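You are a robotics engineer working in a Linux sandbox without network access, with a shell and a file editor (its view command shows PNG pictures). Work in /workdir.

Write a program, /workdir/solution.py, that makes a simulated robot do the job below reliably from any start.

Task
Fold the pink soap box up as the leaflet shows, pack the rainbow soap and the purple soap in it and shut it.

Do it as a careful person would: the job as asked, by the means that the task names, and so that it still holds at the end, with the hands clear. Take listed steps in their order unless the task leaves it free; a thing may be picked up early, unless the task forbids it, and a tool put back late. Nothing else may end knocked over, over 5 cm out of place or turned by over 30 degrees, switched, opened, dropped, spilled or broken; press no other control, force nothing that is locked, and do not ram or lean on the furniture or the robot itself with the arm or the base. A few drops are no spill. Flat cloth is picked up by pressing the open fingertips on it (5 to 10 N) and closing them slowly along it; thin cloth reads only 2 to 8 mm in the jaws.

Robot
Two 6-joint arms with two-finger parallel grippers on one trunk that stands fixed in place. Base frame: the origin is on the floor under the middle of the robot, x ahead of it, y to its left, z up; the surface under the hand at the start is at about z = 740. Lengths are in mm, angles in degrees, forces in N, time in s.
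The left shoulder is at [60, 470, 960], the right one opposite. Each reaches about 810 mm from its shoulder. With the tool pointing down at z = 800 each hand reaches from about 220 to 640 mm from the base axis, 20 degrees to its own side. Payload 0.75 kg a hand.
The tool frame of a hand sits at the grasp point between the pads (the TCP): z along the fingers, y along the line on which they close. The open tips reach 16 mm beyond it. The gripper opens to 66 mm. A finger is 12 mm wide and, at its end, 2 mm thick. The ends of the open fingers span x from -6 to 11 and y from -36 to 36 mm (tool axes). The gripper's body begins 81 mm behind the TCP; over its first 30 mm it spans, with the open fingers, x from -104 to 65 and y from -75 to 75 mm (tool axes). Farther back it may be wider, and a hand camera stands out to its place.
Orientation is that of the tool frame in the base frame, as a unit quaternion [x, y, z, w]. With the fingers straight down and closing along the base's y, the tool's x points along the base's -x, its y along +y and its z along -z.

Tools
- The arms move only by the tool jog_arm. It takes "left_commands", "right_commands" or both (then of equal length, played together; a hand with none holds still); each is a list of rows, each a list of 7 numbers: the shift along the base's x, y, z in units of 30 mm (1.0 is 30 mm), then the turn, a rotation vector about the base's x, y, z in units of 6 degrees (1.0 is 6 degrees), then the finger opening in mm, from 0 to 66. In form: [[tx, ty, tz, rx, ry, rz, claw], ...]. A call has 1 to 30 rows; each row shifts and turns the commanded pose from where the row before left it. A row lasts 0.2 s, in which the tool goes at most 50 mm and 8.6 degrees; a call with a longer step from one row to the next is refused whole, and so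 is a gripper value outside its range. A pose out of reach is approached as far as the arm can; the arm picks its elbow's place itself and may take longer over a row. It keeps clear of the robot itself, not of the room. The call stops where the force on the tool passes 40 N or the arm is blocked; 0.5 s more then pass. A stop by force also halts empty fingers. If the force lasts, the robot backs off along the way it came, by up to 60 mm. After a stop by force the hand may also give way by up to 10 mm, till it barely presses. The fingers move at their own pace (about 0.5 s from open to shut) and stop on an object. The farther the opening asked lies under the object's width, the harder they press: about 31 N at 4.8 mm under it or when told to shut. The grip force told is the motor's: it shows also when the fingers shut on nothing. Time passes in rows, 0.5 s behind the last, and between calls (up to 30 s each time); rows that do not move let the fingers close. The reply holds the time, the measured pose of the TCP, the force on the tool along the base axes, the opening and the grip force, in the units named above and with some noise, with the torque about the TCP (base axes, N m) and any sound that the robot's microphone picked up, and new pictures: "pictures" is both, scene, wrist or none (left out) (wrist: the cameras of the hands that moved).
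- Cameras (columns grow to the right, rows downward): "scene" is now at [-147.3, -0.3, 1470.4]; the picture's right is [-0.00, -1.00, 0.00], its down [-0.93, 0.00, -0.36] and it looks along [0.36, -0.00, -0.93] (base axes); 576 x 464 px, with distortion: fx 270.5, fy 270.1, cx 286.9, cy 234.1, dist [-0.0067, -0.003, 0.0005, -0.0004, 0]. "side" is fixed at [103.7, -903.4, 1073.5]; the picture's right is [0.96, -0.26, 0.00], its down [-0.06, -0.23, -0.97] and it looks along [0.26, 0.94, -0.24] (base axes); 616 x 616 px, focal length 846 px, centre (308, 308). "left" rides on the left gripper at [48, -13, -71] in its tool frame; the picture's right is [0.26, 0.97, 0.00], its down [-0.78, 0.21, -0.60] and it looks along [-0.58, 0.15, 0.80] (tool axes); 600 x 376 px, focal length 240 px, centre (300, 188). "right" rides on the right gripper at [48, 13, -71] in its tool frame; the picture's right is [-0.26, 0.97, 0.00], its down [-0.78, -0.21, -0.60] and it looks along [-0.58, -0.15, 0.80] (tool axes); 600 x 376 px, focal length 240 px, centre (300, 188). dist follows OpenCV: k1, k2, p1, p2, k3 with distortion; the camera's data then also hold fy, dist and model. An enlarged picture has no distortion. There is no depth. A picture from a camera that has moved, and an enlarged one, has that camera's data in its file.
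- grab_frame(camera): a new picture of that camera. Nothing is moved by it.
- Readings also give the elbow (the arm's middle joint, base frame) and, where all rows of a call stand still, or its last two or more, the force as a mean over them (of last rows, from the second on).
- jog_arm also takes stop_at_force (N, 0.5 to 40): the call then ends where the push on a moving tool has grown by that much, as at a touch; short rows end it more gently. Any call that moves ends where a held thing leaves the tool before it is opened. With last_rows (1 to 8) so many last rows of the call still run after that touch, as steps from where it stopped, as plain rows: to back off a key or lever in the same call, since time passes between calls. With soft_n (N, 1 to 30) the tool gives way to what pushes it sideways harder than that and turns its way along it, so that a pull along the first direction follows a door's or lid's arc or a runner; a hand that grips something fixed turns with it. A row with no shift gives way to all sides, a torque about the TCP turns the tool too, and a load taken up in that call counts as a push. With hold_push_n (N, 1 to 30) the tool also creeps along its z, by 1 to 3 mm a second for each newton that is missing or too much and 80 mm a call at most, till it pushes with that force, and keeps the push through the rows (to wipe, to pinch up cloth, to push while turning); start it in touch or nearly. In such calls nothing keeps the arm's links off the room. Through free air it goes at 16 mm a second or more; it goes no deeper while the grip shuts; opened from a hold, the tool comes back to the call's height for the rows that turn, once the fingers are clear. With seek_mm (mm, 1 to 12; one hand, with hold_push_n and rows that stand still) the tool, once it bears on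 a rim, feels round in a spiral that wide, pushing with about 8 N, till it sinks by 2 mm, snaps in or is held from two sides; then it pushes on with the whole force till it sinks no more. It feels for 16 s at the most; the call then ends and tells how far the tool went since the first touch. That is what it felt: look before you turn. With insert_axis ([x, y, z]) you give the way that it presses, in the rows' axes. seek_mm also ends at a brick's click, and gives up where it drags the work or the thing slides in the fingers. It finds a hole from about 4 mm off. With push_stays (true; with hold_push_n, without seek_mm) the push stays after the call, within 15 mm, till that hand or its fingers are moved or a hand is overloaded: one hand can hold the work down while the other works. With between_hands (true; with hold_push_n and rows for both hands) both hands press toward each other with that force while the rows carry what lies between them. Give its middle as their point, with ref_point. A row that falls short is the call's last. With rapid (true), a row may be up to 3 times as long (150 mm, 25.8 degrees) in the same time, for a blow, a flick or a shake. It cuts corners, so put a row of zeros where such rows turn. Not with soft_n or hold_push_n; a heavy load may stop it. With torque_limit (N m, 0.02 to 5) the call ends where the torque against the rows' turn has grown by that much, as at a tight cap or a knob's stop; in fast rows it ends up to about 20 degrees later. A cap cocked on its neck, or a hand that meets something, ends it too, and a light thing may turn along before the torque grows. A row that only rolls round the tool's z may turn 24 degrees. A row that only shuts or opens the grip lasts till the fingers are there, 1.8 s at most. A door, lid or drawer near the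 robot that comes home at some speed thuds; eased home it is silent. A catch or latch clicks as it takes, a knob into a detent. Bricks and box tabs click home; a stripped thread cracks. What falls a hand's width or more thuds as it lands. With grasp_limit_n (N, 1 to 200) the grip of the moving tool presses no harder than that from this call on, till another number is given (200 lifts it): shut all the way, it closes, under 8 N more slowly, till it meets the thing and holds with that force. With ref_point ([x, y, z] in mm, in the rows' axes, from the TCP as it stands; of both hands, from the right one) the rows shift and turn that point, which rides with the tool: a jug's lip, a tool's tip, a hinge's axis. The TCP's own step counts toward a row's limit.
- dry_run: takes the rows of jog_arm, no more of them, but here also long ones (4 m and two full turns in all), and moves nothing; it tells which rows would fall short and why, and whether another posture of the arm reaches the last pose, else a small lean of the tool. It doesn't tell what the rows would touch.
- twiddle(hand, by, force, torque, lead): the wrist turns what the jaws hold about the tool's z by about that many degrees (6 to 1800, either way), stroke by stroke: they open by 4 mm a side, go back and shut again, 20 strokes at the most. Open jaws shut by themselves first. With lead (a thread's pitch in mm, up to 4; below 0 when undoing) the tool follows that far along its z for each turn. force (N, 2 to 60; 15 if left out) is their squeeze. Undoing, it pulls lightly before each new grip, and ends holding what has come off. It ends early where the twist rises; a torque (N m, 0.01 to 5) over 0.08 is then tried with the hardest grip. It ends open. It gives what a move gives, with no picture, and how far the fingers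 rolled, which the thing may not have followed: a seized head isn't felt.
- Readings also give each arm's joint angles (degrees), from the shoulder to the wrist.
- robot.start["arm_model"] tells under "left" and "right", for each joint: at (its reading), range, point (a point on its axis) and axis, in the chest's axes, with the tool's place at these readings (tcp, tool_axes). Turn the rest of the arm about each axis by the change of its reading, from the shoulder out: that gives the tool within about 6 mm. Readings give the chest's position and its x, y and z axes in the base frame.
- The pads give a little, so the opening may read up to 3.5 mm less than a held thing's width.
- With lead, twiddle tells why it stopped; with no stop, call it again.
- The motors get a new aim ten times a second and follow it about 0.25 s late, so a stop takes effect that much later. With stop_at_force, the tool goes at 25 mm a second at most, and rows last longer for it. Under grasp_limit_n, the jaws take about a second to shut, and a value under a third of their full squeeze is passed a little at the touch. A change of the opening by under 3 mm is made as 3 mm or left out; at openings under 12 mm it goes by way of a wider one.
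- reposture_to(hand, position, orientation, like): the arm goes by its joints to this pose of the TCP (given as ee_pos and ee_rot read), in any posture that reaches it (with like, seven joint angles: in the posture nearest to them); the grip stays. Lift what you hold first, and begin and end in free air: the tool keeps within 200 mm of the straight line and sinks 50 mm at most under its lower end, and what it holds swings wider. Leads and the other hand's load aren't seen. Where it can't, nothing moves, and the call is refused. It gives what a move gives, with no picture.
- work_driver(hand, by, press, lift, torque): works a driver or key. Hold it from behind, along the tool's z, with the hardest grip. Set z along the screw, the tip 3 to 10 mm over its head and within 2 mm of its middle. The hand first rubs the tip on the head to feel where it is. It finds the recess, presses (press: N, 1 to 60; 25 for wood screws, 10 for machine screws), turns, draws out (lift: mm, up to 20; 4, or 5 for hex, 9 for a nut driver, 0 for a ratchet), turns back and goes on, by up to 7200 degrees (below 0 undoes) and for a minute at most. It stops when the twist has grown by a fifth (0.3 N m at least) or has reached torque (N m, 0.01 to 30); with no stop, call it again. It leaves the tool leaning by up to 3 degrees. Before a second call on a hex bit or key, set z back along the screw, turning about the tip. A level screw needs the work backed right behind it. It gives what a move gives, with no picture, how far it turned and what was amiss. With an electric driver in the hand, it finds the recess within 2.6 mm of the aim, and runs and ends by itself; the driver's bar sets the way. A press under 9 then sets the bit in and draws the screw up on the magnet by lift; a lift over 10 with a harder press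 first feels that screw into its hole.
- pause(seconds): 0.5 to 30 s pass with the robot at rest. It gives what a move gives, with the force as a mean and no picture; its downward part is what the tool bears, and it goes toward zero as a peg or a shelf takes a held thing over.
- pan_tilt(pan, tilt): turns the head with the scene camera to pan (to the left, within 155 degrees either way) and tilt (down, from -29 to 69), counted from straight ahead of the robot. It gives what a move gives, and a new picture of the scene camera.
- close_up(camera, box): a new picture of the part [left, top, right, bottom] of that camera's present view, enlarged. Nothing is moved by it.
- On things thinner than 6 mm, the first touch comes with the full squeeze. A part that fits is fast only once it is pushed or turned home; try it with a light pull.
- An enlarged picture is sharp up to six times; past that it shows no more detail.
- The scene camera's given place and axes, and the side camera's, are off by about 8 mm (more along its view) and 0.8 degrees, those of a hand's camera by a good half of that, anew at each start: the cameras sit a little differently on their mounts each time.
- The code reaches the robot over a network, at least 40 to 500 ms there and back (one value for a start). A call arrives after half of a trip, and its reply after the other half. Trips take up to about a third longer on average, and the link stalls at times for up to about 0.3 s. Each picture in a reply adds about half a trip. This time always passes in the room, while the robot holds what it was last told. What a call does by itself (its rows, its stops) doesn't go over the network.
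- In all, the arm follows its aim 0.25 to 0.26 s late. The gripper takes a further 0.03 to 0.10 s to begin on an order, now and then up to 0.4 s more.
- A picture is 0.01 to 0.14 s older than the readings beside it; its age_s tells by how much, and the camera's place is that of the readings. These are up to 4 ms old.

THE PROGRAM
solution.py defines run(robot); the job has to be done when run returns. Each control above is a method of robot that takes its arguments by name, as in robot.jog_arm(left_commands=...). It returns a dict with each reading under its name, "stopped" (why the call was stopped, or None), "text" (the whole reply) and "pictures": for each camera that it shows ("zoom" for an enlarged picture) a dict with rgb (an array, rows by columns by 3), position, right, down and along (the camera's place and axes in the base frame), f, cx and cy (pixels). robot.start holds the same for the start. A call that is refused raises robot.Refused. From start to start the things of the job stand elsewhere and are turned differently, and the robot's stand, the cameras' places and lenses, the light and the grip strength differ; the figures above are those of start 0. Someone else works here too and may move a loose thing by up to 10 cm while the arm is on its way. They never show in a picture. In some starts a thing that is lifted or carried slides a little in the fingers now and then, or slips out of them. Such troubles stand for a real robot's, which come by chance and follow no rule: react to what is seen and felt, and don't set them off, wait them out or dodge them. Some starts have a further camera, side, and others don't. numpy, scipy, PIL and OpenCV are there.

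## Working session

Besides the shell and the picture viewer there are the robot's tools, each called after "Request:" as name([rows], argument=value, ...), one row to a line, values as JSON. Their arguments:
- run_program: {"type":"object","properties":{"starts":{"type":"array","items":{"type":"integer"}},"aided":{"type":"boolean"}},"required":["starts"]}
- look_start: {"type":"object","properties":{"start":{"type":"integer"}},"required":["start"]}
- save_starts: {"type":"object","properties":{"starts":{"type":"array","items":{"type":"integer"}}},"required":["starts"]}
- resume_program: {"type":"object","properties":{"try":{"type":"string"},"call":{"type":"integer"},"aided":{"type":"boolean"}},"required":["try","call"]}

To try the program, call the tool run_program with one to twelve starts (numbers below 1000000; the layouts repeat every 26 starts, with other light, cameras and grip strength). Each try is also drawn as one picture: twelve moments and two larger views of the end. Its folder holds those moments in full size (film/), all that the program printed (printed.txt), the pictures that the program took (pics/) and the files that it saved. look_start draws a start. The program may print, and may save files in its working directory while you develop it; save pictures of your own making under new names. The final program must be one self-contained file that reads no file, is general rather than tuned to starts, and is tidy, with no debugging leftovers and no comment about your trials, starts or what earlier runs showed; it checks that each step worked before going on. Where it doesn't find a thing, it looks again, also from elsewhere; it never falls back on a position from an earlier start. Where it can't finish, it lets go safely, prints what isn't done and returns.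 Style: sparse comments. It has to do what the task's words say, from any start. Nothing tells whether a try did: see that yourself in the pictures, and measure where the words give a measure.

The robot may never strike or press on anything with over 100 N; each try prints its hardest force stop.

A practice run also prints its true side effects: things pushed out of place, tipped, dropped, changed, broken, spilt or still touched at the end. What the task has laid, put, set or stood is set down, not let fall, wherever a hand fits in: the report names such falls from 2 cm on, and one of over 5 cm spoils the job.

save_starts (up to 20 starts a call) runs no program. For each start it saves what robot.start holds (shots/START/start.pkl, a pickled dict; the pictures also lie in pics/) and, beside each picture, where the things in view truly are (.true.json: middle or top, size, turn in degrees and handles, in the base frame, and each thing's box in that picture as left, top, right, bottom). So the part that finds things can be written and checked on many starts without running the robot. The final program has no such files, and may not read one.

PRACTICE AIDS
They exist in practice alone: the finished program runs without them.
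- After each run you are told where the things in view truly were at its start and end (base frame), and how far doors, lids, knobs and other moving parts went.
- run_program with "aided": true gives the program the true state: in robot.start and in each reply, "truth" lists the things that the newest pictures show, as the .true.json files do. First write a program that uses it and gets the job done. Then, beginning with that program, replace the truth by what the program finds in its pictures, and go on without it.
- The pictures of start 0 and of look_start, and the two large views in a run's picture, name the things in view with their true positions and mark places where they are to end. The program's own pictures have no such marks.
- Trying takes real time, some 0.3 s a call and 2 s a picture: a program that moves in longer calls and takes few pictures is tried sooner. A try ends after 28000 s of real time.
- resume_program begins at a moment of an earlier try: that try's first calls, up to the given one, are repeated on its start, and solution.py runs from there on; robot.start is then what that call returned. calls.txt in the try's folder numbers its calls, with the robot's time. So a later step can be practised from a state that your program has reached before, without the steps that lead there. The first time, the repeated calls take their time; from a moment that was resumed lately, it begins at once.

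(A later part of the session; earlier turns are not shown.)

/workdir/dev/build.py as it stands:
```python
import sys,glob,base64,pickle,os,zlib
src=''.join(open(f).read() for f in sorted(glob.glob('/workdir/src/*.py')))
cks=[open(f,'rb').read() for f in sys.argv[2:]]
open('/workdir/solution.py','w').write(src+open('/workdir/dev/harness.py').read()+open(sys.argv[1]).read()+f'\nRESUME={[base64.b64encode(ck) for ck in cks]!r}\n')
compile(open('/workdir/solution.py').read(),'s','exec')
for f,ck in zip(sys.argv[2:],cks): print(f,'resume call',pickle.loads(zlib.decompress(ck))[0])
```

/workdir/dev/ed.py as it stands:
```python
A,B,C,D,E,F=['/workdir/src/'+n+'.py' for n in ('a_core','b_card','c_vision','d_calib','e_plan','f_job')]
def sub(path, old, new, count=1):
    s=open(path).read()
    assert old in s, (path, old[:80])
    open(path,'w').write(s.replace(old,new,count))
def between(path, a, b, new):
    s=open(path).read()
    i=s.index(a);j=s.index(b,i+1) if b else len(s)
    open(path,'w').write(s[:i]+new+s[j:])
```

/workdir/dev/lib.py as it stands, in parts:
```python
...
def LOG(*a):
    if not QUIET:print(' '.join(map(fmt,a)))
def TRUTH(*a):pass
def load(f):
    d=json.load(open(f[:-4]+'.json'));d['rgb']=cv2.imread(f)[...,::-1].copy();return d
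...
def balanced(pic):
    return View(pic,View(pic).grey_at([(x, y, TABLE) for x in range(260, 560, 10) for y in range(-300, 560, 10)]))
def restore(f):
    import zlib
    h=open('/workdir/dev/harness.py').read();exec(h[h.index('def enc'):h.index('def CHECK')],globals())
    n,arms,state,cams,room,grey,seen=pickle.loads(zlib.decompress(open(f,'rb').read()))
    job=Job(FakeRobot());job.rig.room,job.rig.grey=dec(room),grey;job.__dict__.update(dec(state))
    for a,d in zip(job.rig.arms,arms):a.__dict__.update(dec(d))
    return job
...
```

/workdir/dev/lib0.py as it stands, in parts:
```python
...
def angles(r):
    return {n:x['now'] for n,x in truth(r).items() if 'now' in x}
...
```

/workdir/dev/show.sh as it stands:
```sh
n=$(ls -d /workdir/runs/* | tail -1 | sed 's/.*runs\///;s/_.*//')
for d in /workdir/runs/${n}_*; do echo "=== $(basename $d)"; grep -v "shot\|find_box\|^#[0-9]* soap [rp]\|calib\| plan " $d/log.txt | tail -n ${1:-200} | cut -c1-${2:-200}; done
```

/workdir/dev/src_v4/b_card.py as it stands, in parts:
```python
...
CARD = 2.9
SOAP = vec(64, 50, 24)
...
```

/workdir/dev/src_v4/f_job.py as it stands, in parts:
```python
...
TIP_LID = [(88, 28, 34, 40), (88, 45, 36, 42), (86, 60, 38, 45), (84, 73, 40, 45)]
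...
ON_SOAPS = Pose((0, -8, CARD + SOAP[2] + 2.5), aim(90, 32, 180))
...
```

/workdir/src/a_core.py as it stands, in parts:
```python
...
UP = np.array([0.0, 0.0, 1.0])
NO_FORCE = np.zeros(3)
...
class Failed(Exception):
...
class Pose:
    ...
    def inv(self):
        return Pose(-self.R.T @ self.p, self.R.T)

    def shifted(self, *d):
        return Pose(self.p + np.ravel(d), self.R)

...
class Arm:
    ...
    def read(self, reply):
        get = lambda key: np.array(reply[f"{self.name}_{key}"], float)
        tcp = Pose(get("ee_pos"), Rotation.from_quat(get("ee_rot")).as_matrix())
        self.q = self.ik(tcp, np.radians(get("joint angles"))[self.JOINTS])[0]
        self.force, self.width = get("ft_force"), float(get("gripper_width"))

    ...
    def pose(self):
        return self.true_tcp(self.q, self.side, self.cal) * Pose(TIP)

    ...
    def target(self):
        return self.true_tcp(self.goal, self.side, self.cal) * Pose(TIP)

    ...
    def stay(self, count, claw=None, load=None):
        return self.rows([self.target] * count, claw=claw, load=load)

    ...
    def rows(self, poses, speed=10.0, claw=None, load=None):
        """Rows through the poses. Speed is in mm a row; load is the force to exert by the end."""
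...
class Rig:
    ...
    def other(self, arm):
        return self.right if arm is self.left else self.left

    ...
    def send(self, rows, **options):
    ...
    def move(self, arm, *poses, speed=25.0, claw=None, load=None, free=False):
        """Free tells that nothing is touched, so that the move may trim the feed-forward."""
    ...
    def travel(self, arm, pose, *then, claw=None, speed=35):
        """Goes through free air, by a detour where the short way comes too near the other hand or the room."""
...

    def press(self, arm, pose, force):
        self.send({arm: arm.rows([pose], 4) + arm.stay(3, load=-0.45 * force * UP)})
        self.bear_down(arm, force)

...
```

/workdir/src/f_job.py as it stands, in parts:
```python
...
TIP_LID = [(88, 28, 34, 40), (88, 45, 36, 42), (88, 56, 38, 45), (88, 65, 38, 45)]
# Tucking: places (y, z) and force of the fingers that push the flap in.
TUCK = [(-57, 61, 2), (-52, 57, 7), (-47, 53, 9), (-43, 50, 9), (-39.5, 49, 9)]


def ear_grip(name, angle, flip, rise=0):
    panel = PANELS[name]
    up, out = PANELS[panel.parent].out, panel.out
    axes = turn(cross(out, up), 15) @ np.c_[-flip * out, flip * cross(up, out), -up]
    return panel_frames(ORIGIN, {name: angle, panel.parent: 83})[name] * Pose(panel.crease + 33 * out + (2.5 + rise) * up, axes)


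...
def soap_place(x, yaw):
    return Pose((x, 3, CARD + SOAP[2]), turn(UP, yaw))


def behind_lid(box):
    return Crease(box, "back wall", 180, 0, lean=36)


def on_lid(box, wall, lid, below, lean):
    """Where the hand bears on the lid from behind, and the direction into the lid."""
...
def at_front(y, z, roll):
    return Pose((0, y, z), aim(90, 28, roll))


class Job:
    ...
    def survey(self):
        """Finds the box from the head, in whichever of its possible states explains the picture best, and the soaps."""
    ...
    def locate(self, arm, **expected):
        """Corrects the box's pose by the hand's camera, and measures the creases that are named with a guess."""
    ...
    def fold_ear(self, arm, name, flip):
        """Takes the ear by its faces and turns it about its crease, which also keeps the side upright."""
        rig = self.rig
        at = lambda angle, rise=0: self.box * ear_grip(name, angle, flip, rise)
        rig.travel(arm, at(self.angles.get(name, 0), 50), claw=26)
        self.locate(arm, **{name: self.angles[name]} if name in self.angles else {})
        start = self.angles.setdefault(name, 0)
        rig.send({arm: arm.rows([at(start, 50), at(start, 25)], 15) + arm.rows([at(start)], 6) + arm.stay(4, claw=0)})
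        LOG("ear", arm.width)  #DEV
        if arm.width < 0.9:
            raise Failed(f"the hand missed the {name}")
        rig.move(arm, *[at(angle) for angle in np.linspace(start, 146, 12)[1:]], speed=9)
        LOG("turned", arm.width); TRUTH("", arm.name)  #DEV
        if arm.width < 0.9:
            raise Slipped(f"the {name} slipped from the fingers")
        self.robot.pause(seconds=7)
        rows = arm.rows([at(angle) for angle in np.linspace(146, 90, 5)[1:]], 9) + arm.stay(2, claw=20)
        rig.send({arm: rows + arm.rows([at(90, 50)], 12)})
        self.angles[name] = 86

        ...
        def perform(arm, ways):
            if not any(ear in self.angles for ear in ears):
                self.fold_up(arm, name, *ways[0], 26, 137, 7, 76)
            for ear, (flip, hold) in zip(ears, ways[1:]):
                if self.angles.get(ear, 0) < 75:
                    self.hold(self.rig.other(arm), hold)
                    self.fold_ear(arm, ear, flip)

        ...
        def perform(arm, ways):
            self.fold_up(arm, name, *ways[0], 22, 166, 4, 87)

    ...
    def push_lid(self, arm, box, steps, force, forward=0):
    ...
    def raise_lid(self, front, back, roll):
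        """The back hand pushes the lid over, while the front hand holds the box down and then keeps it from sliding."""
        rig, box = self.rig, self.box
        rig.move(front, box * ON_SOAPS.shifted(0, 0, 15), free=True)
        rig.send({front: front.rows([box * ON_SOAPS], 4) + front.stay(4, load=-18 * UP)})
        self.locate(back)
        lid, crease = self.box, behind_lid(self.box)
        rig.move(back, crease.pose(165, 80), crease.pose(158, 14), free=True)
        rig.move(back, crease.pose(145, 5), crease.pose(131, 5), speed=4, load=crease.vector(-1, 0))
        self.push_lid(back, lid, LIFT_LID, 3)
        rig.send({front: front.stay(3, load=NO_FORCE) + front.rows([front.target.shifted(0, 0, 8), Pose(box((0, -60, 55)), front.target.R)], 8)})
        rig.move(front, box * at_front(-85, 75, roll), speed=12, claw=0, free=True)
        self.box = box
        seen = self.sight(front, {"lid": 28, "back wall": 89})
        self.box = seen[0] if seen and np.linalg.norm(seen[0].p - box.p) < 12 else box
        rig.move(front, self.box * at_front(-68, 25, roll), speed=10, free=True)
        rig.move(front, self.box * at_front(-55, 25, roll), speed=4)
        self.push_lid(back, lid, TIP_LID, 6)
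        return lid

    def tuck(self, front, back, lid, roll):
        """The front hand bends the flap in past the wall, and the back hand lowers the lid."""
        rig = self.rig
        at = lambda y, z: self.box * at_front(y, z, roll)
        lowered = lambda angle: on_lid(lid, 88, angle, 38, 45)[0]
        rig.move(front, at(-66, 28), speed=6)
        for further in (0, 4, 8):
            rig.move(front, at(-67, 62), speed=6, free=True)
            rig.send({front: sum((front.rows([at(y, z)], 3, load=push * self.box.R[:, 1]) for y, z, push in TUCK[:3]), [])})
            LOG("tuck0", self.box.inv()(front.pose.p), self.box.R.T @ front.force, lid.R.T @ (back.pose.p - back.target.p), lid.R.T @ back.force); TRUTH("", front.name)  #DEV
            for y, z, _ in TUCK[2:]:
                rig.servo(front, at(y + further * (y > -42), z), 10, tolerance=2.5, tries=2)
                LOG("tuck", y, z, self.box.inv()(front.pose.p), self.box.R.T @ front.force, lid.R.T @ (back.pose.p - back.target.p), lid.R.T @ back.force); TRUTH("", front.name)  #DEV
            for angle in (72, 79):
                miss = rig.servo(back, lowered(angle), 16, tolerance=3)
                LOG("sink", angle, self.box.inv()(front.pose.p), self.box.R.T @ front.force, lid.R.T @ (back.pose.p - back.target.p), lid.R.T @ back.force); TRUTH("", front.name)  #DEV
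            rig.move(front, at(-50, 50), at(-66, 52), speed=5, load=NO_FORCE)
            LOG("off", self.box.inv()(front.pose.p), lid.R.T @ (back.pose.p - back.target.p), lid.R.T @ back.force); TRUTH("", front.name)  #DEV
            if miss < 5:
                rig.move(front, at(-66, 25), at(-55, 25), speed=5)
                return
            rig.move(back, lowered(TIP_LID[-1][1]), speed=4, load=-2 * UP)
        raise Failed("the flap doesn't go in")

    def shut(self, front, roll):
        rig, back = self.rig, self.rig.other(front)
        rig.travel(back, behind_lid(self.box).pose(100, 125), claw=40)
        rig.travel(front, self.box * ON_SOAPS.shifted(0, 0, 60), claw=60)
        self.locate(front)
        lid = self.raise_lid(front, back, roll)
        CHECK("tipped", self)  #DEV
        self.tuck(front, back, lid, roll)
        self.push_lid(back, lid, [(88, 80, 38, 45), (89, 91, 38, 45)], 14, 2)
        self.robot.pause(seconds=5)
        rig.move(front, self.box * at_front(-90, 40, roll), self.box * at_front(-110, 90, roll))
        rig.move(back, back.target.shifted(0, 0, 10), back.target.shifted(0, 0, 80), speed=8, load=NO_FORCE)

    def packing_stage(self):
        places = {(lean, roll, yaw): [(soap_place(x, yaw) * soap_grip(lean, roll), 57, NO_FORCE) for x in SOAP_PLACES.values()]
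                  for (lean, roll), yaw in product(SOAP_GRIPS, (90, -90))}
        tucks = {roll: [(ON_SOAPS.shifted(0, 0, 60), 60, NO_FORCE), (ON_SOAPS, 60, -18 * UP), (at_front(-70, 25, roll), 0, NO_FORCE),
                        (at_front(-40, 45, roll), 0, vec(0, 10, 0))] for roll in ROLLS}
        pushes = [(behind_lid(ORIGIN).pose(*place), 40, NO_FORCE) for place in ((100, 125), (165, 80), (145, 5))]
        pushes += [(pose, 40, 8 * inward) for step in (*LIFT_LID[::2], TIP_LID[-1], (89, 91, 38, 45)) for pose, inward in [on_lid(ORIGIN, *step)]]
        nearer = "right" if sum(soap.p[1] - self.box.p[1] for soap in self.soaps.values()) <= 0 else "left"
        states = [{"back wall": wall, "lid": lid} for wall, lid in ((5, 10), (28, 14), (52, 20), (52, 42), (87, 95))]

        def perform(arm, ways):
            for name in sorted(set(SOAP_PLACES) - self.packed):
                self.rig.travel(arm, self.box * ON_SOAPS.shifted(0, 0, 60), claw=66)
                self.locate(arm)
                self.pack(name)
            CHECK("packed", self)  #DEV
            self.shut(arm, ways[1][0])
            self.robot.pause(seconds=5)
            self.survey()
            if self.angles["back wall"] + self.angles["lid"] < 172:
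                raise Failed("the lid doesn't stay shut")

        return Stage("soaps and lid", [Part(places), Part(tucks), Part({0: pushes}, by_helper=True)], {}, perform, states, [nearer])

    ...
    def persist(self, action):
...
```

Request:
resume_program(try="077_start6", call=465, aided=true)

```text
start 6: the program ran to its end; ended at 1149 s after 72 calls; force stops 0; side effects: none; picture: runs/079_start6/film.png
truly, at the start (base frame, mm): pink soap box middle [327.0, 244.0, 741.0], turned 8.0 degrees; rainbow soap middle [495.0, -44.0, 758.0], turned 83.0 degrees; pink soap box inside top [327.0, 245.0, 743.0], turned 8.0 degrees; purple soap middle [401.0, -26.0, 758.0], turned 76.0 degrees; soap board middle [448.0, -35.0, 743.0], turned 79.0 degrees; pink soap box back wall middle [318.0, 313.0, 741.0], turned to -0.0 degrees (shut 90.0, open 0.0); pink soap box lid middle [309.0, 377.0, 741.0], turned to -0.0 degrees (shut 90.0, open 0.0); pink soap box right back ear middle [421.0, 326.0, 741.0], turned to 0.0 degrees (shut 90.0, open 0.0); pink soap box right lid wing middle [402.0, 392.0, 741.0], turned to 0.0 degrees (shut 90.0, open 0.0); pink soap box lid flap middle [301.0, 436.0, 741.0], turned to 0.0 degrees (shut 90.0, open 0.0); pink soap box right side middle [431.0, 258.0, 741.0], turned to 0.0 degrees (shut 90.0, open 0.0); pink soap box inner wall middle [342.0, 132.0, 741.0], turned to -0.0 degrees (shut 90.0, open 0.0); pink soap box left back ear middle [214.0, 298.0, 741.0], turned to 0.0 degrees (shut 90.0, open 0.0); pink soap box left lid wing middle [215.0, 366.0, 741.0], turned to 0.0 degrees (shut 90.0, open 0.0); pink soap box wall top middle [339.0, 153.0, 741.0], turned to -0.0 degrees (shut 90.0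, open 0.0); pink soap box front wall middle [337.0, 174.0, 741.0], turned to -0.0 degrees (shut 90.0, open 0.0)
truly, at the end (base frame, mm): pink soap box middle [333.0, 124.0, 741.0], turned 1.0 degrees; rainbow soap middle [298.0, 113.0, 755.0], turned 91.0 degrees; purple soap middle [367.0, 126.0, 755.0], turned 91.0 degrees; pink soap box right back ear middle [398.0, 174.0, 760.0], turned to 88.8 degrees (shut 90.0, open 0.0); pink soap box back wall middle [332.0, 177.0, 760.0], turned to 84.1 degrees (shut 90.0, open 0.0); pink soap box left back ear middle [266.0, 171.0, 760.0], turned to 88.8 degrees (shut 90.0, open 0.0); pink soap box lid middle [333.0, 133.0, 786.0], turned to 85.2 degrees (shut 90.0, open 0.0); pink soap box right lid wing middle [413.0, 131.0, 774.0], turned to 98.0 degrees (shut 90.0, open 0.0); pink soap box right side middle [420.0, 126.0, 760.0], turned to 88.1 degrees (shut 90.0, open 0.0); pink soap box left lid wing middle [253.0, 127.0, 774.0], turned to 99.6 degrees (shut 90.0, open 0.0); pink soap box left side middle [246.0, 122.0, 760.0], turned to 88.1 degrees (shut 90.0, open 0.0); pink soap box lid flap middle [334.0, 85.0, 781.0], turned to 88.2 degrees (shut 90.0, open 0.0); pink soap box wall top middle [334.0, 75.0, 778.0], turned to 83.8 degrees (shut 90.0, open 0.0); pink soap box inner wall middle [334.0, 79.0, 761.0], turned to 95.0 degrees (shut 90.0, open 0.0)
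truly, parts that move: pink soap box back wall turns from 90 (shut) to 0 (open) degrees: -0 at the start, -0 to 90.8 on the way, 84.1 at the end; pink soap box lid turns from 90 (shut) to 0 (open) degrees: -0 at the start, -0 to 85.2 on the way, 85.2 at the end; pink soap box right back ear turns from 90 (shut) to 0 (open) degrees: 0 at the start, 0 to 90.2 on the way, 88.8 at the end; pink soap box right lid wing turns from 90 (shut) to 0 (open) degrees: 0 at the start, 0 to 98.3 on the way, 98 at the end; pink soap box lid flap turns from 90 (shut) to 0 (open) degrees: 0 at the start, 0 to 106.3 on the way, 88.2 at the end; pink soap box right side turns from 90 (shut) to 0 (open) degrees: 0 at the start, 0 to 88.1 on the way, 88.1 at the end; pink soap box inner wall turns from 90 (shut) to 0 (open) degrees: -0 at the start, -0 to 98.8 on the way, 95 at the end; pink soap box left back ear turns from 90 (shut) to 0 (open) degrees: 0 at the start, 0 to 90.3 on the way, 88.8 at the end
```

```bash
cd /workdir; sh dev/show.sh 70 220
```

```text
=== 079_start6
#465 == packed t 1030 real 0
#469 locate right [[82 1.00] [75 1.00]] [-0.  -2.5 -0.8] {} |  {LID:13.2} err [-7.7 -2.6 -0.4]
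#472 locate left [[115 1.00] [113 1.00]] [ 1.2  3.8 -1.2] {} |  err [-6.5  1.2 -0.1]
#476 lid [88 28 34 40] [-0.  -2.7  0.2] |  {LID:46.6 BW:76.7 LBE:87.9 RBE:87.9}
#480 locate right [[0 0.41] [0 0.41]] [0. 0. 0.] {lid:28 back wall:89} |  {LID:45.5 BW:77.7} err [-7.7 -1.6  0.6] at [329. 118.   0.   0.]
#483 lid [88 65 38 45] [-1.5  1.4 -4.4] |  {LID:63.7 BW:90.7 RBE:90.1 LBE:90.1}
#484 == tipped t 1076 real 61
#487 tuck0 [ -2.1 -43.7  50.4] [ -2.4 -13.   -1.8] [-0.8  0.4 -4.1] [-4.4  6.8  9. ] |  {LF:97.8}
#490 tuck -47 53 [  0.7 -42.5  63.4] [ 0.2 -2.2 -3. ] [-0.4  0.2 -3.9] [-2.5  3.1  2.3] |  {LF:91.4 LID:64.8 BW:89.7}
#493 tuck -43 50 [  0.1 -43.1  48.6] [ 0.2 -0.2  1.5] [-0.7 -0.1 -4.2] [-1.6  2.   1.8] |  {LF:74.6 LID:73.7 BW:86.7 RBE:89.1 LBE:89.1} at [329. 126.   0.   0.]
#496 tuck -39.5 49 [ -0.1 -41.4  42.5] [ 4.7  1.8 -9.1] [ 0.9  0.2 -4.3] [-3.4  6.9  9.6] |  {LF:78.2 BW:85.7}
#500 sink 72 [  0.1 -35.7  54.5] [ 2.2  1.2 -2.2] [-0.6  0.8 -1.5] [-0.7  6.8 11.3] |  {LF:85.0 LID:75.0 BW:87.1}
#504 sink 79 [  3.9 -37.4  56.6] [ 1.5 -3.3  0. ] [ 1.2 -1.1  4.9] [-10.1  18.5  27.6] |  {LID:71.2 LF:90.2 WT:83.2 BW:90.8 RBE:90.2 LBE:90.2} at [331. 124.   1.   0.]
#506 off [  0.6 -65.3  51.4] [ 1.8 -3.1  4.8] [-4.9 11.1 22.1] |  at [332. 122.   1.   0.]
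#510 tuck0 [ -3.9 -39.8  54.9] [ -5.  -10.8  -0.5] [-0.2  2.4  0.5] [ 1.   0.5 -0.3] |  {LF:84.4 LID:69.0 IW:95.0 BW:83.7 LBE:88.7 RBE:88.7}
#513 tuck -47 53 [  1.6 -45.   54.5] [-4.3 -6.2  2.4] [0.2 2.9 0.8] [ 2.4 -1.3 -1.8] |  {LF:65.2 LID:70.1 BW:82.5}
#515 tuck -43 50 [  1.1 -42.2  50.6] [-3.4 -7.9  2.5] [-0.1  2.7  0.8] [ 3.1 -1.4 -1.5] |  {LF:72.3}
#518 tuck -39.5 49 [  0.5 -36.4  46.3] [-2.7 -9.8 -1.2] [-0.   2.7  1.3] [1.2 2.3 2.1] |  {LF:89.4}
#520 sink 72 [ -0.7 -34.8  43.9] [-0.7 -4.5  0.2] [ 0.5 -1.8 -1.5] [-3.1  6.3  5.1] |  {LF:106 LID:74.9 BW:87.6}
#522 sink 79 [ -1.3 -34.3  44. ] [ 0.2 -5.1  0.3] [ 0.5  0.9 -2. ] [-3.7  4.8  4.7] |  {LF:88.3 LID:85.2 BW:84.1} at [333. 125.   1.   0.]
#524 off [ -0.4 -64.6  51.7] [ 0.7  0.4 -2. ] [-3.1  4.2  3.5] | 
#527 lid [89 91 38 45] [ 2.2 -2.7  9.8] |  {LID:78.8 LF:96.9 BW:90.8 LBE:90.3 RBE:90.2}
#536 states [[639 17.2 10.6] [1830 34.6 16.2] [3616 61.7 24.2] [5436 89.3 14.5] [6027 89.2 97.6]]
#536 survey {RBE:88.8 BW:84.1 LBE:88.8 LID:85.2 LF:88.2} err [-4.4  2.9  0.1]
#537 final
#537 end t 1142 real 163
```

```bash
cd /workdir && python3 - <<'EOF'
exec(open('/workdir/dev/ed.py').read())
between(F,"TUCK = [",'\n\ndef ear_grip','''TUCK = [(-57, 61, 1), (-52, 57, 4), (-47, 54, 6), (-43, 52, 6), (-39, 51, 6)]
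''')
between(F,'    def tuck(self','    def packing_stage(','''    def tuck(self, front, back, lid, roll):
        """The front hand bends the flap in past the wall, and the back hand lowers the lid."""
        rig, rearward = self.rig, self.box.R[:, 1]
        at = lambda y, z: self.box * at_front(y, z, roll)
        rig.move(front, at(-66, 28), speed=6)
        for further in (0, 4, 8):
            rig.move(front, at(-67, 66), speed=6, free=True)
            rig.move(front, at(-64, 62), speed=3, free=True)
            rig.send({front: sum((front.rows([at(y + further * (y > -42), z)], 3, load=push * rearward) for y, z, push in TUCK), [])})
            LOG("tuck0", self.box.inv()(front.pose.p), self.box.R.T @ front.force, lid.R.T @ (back.pose.p - back.target.p), lid.R.T @ back.force); TRUTH("", front.name)  #DEV
            rig.urge(front, rearward)
            LOG("tuck", self.box.inv()(front.pose.p), self.box.R.T @ front.force, lid.R.T @ (back.pose.p - back.target.p), lid.R.T @ back.force); TRUTH("", front.name)  #DEV
            self.push_lid(back, lid, [TIP_LID[-1], LID_IN], 7)
            short = rig.urge(back, -UP, 3)
            LOG("sink", short, self.box.inv()(front.pose.p), self.box.R.T @ front.force, lid.R.T @ (back.pose.p - back.target.p), lid.R.T @ back.force); TRUTH("", front.name)  #DEV
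            if short > 4:
                self.push_lid(back, lid, [LID_IN, TIP_LID[-1]], 4)
            rig.move(front, at(-50, 52), at(-66, 52), speed=5, load=NO_FORCE)
            LOG("off", self.box.inv()(front.pose.p), lid.R.T @ (back.pose.p - back.target.p), lid.R.T @ back.force); TRUTH("", front.name)  #DEV
            if short <= 4:
                return
        raise Failed("the flap doesn't go in")

    def shut(self, front, roll):
        rig, back = self.rig, self.rig.other(front)
        rig.travel(back, behind_lid(self.box).pose(100, 125), claw=40)
        if self.angles["back wall"] + self.angles["lid"] < 160:
            lid = self.raise_lid(front, back, roll)
            self.tuck(front, back, lid, roll)
        else:
            rig.travel(front, self.box * at_front(-90, 90, roll), claw=0)
            self.locate(back)
            lid = self.box
            rig.move(back, on_lid(lid, *LID_IN)[0].shifted(0, 0, 25), free=True)
        rig.move(front, *[self.box * at_front(y, 25, roll) for y in (-68, -55)], speed=5)
        self.push_lid(back, lid, [LID_IN, LID_SHUT], 12, 2)
        short = rig.urge(back, -UP, 0)
        LOG("pressed", short, back.force); TRUTH("", front.name)  #DEV
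        self.robot.pause(seconds=5)
        rig.move(front, self.box * at_front(-90, 40, roll), self.box * at_front(-110, 90, roll))
        rig.move(back, back.target.shifted(0, 0, 10), back.target.shifted(0, 0, 80), speed=8, load=NO_FORCE)
        if short > 5:
            raise Failed("the lid doesn't go down")

''')
sub(F,'''# Tucking: places''','''LID_IN, LID_SHUT = (88, 79, 38, 45), (89, 91, 38, 45)
# Tucking: places''')
sub(F,'TIP_LID[-1], (89, 91, 38, 45))','TIP_LID[-1], LID_SHUT)')
sub(F,'''        rig, box = self.rig, self.box
        rig.move(front, box * ON_SOAPS.shifted(0, 0, 15), free=True)
''','''        rig = self.rig
        rig.travel(front, self.box * ON_SOAPS.shifted(0, 0, 60), claw=60)
        self.locate(front)
        box = self.box
        rig.move(front, box * ON_SOAPS.shifted(0, 0, 15), free=True)
''')
between(F,'''        rig.move(front, box * at_front(-85, 75, roll)''','''        self.push_lid(back, lid, TIP_LID, 6)''','''        self.box = box
        rig.move(front, box * at_front(-72, 50, roll), box * at_front(-68, 25, roll), speed=10, claw=0, free=True)
        rig.move(front, box * at_front(-55, 25, roll), speed=4)
''')
sub(F,'(52, 42), (87, 95))]','(52, 42), (85, 84), (87, 96))]')
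sub(F,'return Pose((x, 3, CARD + SOAP[2])','return Pose((x, 5, CARD + SOAP[2])')
sub(A,'''    def press(self, arm, pose, force):''','''    def urge(self, arm, direction, tolerance=2):
        """Pushes harder while the hand is short of its aim in a direction. Gives how short it stays."""
        short = lambda: (arm.target.p - arm.pose.p) @ direction
        for _ in range(3):
            if short() > tolerance and np.linalg.norm(arm.force) < 24:
                self.send({arm: arm.stay(3, load=arm.load + np.clip(short(), 2, 6) * direction)})
        return short()

    def press(self, arm, pose, force):''')
EOF
cat > dev/shut2.py <<'EOF'
def experiment(job):
    job.angles.update({"back wall":5,"lid":10})
    stage=job.packing_stage()
    job.states=stage.states
    job.survey()
    try:
        job.persist(lambda: stage.perform(job.rig.right,[None,(90,None)]))
    finally:
        TRUTH("final","left")
EOF
python3 dev/build.py dev/shut2.py runs/077_start{6,13,0}/ck_packed.pkl
cat > dev/t12.py <<'EOF'
exec(open('/workdir/dev/lib.py').read())
for run in ('078_start6','079_start6'):
    job=restore(f'/workdir/runs/{run}/ck_tipped.pkl');job.in_hand=None
    f=sorted(glob.glob(f'/workdir/runs/{run}/pics/*_zoom.png'))[0]
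    job.rig.overview=lambda:balanced(load(f))
    job.states=job.packing_stage().states
    t=time.time();job.survey();print(job.box.p,job.box.yaw,job.angles['back wall'],job.angles['lid'],time.time()-t)
EOF
python3 dev/t12.py
```

```text
runs/077_start6/ck_packed.pkl resume call 465
runs/077_start13/ck_packed.pkl resume call 465
runs/077_start0/ck_packed.pkl resume call 488
find_box 0.27 [369.0 93.0 58.5]
find_box 0.41 [363.0 96.0 58.5]
find_box 0.54 [333.0 105.0 34.5]
find_box 0.78 [330.0 108.0 13.5]
find_box 1.1 [327.0 117.0 1.5]
find_box 1.2 [330.0 120.0 1.5]
states [[1715.0 35.1 17.7] [2113.0 53.4 10.7] [5202.0 91.0 12.6] [5814.0 90.8 98.8] [5805.0 90.9 98.6]]
soap rainbow soap 87 [883.  -44.3 767. ] 166.0
soap purple soap 66 [368.7 192.9 767. ] 90.0
[330.9 120.1 740. ] 1.3245354154069173 90.83796964726452 98.8040801668074 5.763295888900757
find_box 0.30 [372.0 96.0 57.6]
find_box 0.43 [360.0 99.0 57.6]
find_box 0.56 [333.0 108.0 24.6]
find_box 0.82 [330.0 117.0 12.6]
find_box 1.2 [327.0 126.0 0.65]
find_box 1.2 [327.0 126.0 0.65]
states [[639.0 17.2 10.6] [1830.0 34.6 16.2] [3616.0 61.7 24.2] [5436.0 89.3 14.5] [6102.0 88.4 86.1] [6022.0 89.2 97.7]]
soap rainbow soap 89 [879.9 -43.3 767. ] 164.0
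soap purple soap 67 [438.2 147.  767. ] 7.0
[328.8 126.9 740. ] 1.2082931966811834 88.43860408268499 86.12221298149443 5.231820821762085
```

Request:
resume_program(try="077_start6", call=465, aided=true)

```text
start 6: the program ran to its end; ended at 1161 s after 58 calls; force stops 0; side effects: none; picture: runs/080_start6/film.png
truly, at the start (base frame, mm): pink soap box middle [327.0, 244.0, 741.0], turned 8.0 degrees; rainbow soap middle [495.0, -44.0, 758.0], turned 83.0 degrees; pink soap box inside top [327.0, 245.0, 743.0], turned 8.0 degrees; purple soap middle [401.0, -26.0, 758.0], turned 76.0 degrees; soap board middle [448.0, -35.0, 743.0], turned 79.0 degrees; pink soap box back wall middle [318.0, 313.0, 741.0], turned to -0.0 degrees (shut 90.0, open 0.0); pink soap box lid middle [309.0, 377.0, 741.0], turned to -0.0 degrees (shut 90.0, open 0.0); pink soap box right back ear middle [421.0, 326.0, 741.0], turned to 0.0 degrees (shut 90.0, open 0.0); pink soap box right lid wing middle [402.0, 392.0, 741.0], turned to 0.0 degrees (shut 90.0, open 0.0); pink soap box lid flap middle [301.0, 436.0, 741.0], turned to 0.0 degrees (shut 90.0, open 0.0); pink soap box right side middle [431.0, 258.0, 741.0], turned to 0.0 degrees (shut 90.0, open 0.0); pink soap box inner wall middle [342.0, 132.0, 741.0], turned to -0.0 degrees (shut 90.0, open 0.0); pink soap box left back ear middle [214.0, 298.0, 741.0], turned to 0.0 degrees (shut 90.0, open 0.0); pink soap box left lid wing middle [215.0, 366.0, 741.0], turned to 0.0 degrees (shut 90.0, open 0.0); pink soap box wall top middle [339.0, 153.0, 741.0], turned to -0.0 degrees (shut 90.0, open 0.0); pink soap box front wall middle [337.0, 174.0, 741.0], turned to -0.0 degrees (shut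 90.0, open 0.0)
truly, at the end (base frame, mm): pink soap box middle [331.0, 117.0, 741.0], turned 1.0 degrees; rainbow soap middle [293.0, 122.0, 755.0], turned 91.0 degrees; pink soap box inside top [331.0, 119.0, 743.0], turned 1.0 degrees; purple soap middle [365.0, 120.0, 755.0], turned 91.0 degrees; pink soap box right back ear middle [396.0, 167.0, 759.0], turned to 89.2 degrees (shut 90.0, open 0.0); pink soap box back wall middle [330.0, 170.0, 760.0], turned to 86.4 degrees (shut 90.0, open 0.0); pink soap box left back ear middle [265.0, 165.0, 759.0], turned to 89.2 degrees (shut 90.0, open 0.0); pink soap box lid middle [331.0, 125.0, 775.0], turned to 97.2 degrees (shut 90.0, open 0.0); pink soap box right lid wing middle [411.0, 124.0, 762.0], turned to 98.2 degrees (shut 90.0, open 0.0); pink soap box right side middle [418.0, 119.0, 760.0], turned to 90.1 degrees (shut 90.0, open 0.0); pink soap box left lid wing middle [251.0, 122.0, 762.0], turned to 99.7 degrees (shut 90.0, open 0.0); pink soap box left side middle [245.0, 116.0, 760.0], turned to 90.1 degrees (shut 90.0, open 0.0); pink soap box wall top middle [332.0, 69.0, 778.0], turned to 79.9 degrees (shut 90.0, open 0.0); pink soap box lid flap middle [332.0, 77.0, 758.0], turned to 81.9 degrees (shut 90.0, open 0.0)
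truly, parts that move: pink soap box back wall turns from 90 (shut) to 0 (open) degrees: -0 at the start, -0 to 90.8 on the way, 86.4 at the end; pink soap box lid turns from 90 (shut) to 0 (open) degrees: -0 at the start, -0 to 97.2 on the way, 97.2 at the end; pink soap box right back ear turns from 90 (shut) to 0 (open) degrees: 0 at the start, 0 to 94 on the way, 89.2 at the end; pink soap box right lid wing turns from 90 (shut) to 0 (open) degrees: 0 at the start, 0 to 98.3 on the way, 98.2 at the end; pink soap box lid flap turns from 90 (shut) to 0 (open) degrees: 0 at the start, 0 to 114.4 on the way, 81.9 at the end; pink soap box right side turns from 90 (shut) to 0 (open) degrees: 0 at the start, 0 to 90.1 on the way, 90.1 at the end; pink soap box inner wall turns from 90 (shut) to 0 (open) degrees: -0 at the start, -0 to 98.8 on the way, 98.8 at the end; pink soap box left back ear turns from 90 (shut) to 0 (open) degrees: 0 at the start, 0 to 94 on the way, 89.2 at the end
```

```bash
cd /workdir; sh dev/show.sh 70 220
```

```text
=== 080_start6
#468 states [[8991 0 24.5] [9012 0 23.7] [5819 64.0 0] [6681 22.4 79.5] [6191 104 71.6] [5960 77.3 102]]
#468 survey {LID:13.2} err [-4.3  2.9 -0.5]
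#470 locate right [[88 1.00] [86 1.00]] [-4.2 -4.3 -0.3] {} |  err [-8.5 -1.4 -0.3]
#475 soap grip 49.2
#478 locate left [[63 0.85] [63 0.86]] [-1.2  0.7 -0.9] {} |  err [-9.7  0.3  0.8] at [329. 118.   1.   0.]
#482 == packed t 1071 real 41
#486 locate right [[86 1.00] [88 1.00]] [ 1.  -1.9 -0.2] {} |  err [-8.7 -1.5 -0. ]
#489 locate left [[108 1.00] [113 1.00]] [ 1.3  2.9 -0.6] {} |  err [-7.4  1.4  0.2]
#493 lid [88 28 34 40] [-0.6 -1.1 -0.7] |  {LID:47.3 BW:75.4 LBE:87.8 RBE:87.8}
#498 lid [88 65 38 45] [-3.2  0.8 -4.2] |  {LID:63.4 BW:90.8 LBE:90.2 RBE:90.2}
#503 tuck0 [ -0.7 -37.9  48.5] [ -3.7 -10.7  -1.8] [-1.9 -0.8 -3.8] [-4.2  5.4  7.6] |  {LF:114} at [330. 116.   0.   0.]
#504 tuck [ -0.7 -37.9  48.5] [ -3.7 -10.7  -1.8] [-1.9 -0.8 -3.8] [-4.2  5.4  7.6] | 
#506 lid [88 79 38 45] [-0.8  2.3 -3.7] |  {LF:108 LID:82.2 BW:86.5 LBE:89.1 RBE:89.1}
#507 sink -3.7 [ -1.6 -41.   40.9] [ -1.5 -11.8  -4.4] [-0.8  2.3 -3.7] [-5.2 10.8 12. ] | 
#509 off [  0.3 -67.4  51. ] [-0.5  1.9 -5.7] [-3.1  5.1  5. ] |  {LID:85.7 LF:89.5 BW:85.4} at [332. 116.   1.   0.]
#512 lid [89 91 38 45] [-2.2  2.2 -5.5] |  {LID:95.2 LF:84.6 BW:88.9 LBE:94.0 RBE:94.0 LS:89.9 RS:89.9}
#513 pressed -5.5 [-2.6  2.4 11.7] | 
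#522 states [[1653 35.0 18.9] [1931 55.2 3.0] [5143 91.8 11.8] [5803 91.5 100] [5801 91.5 98.8]]
#522 survey {RBE:89.2 BW:86.4 LBE:89.2 LID:97.2 LF:81.9} err [-4.2  3.4 -0.1]
#523 final
#523 end t 1156 real 133
```

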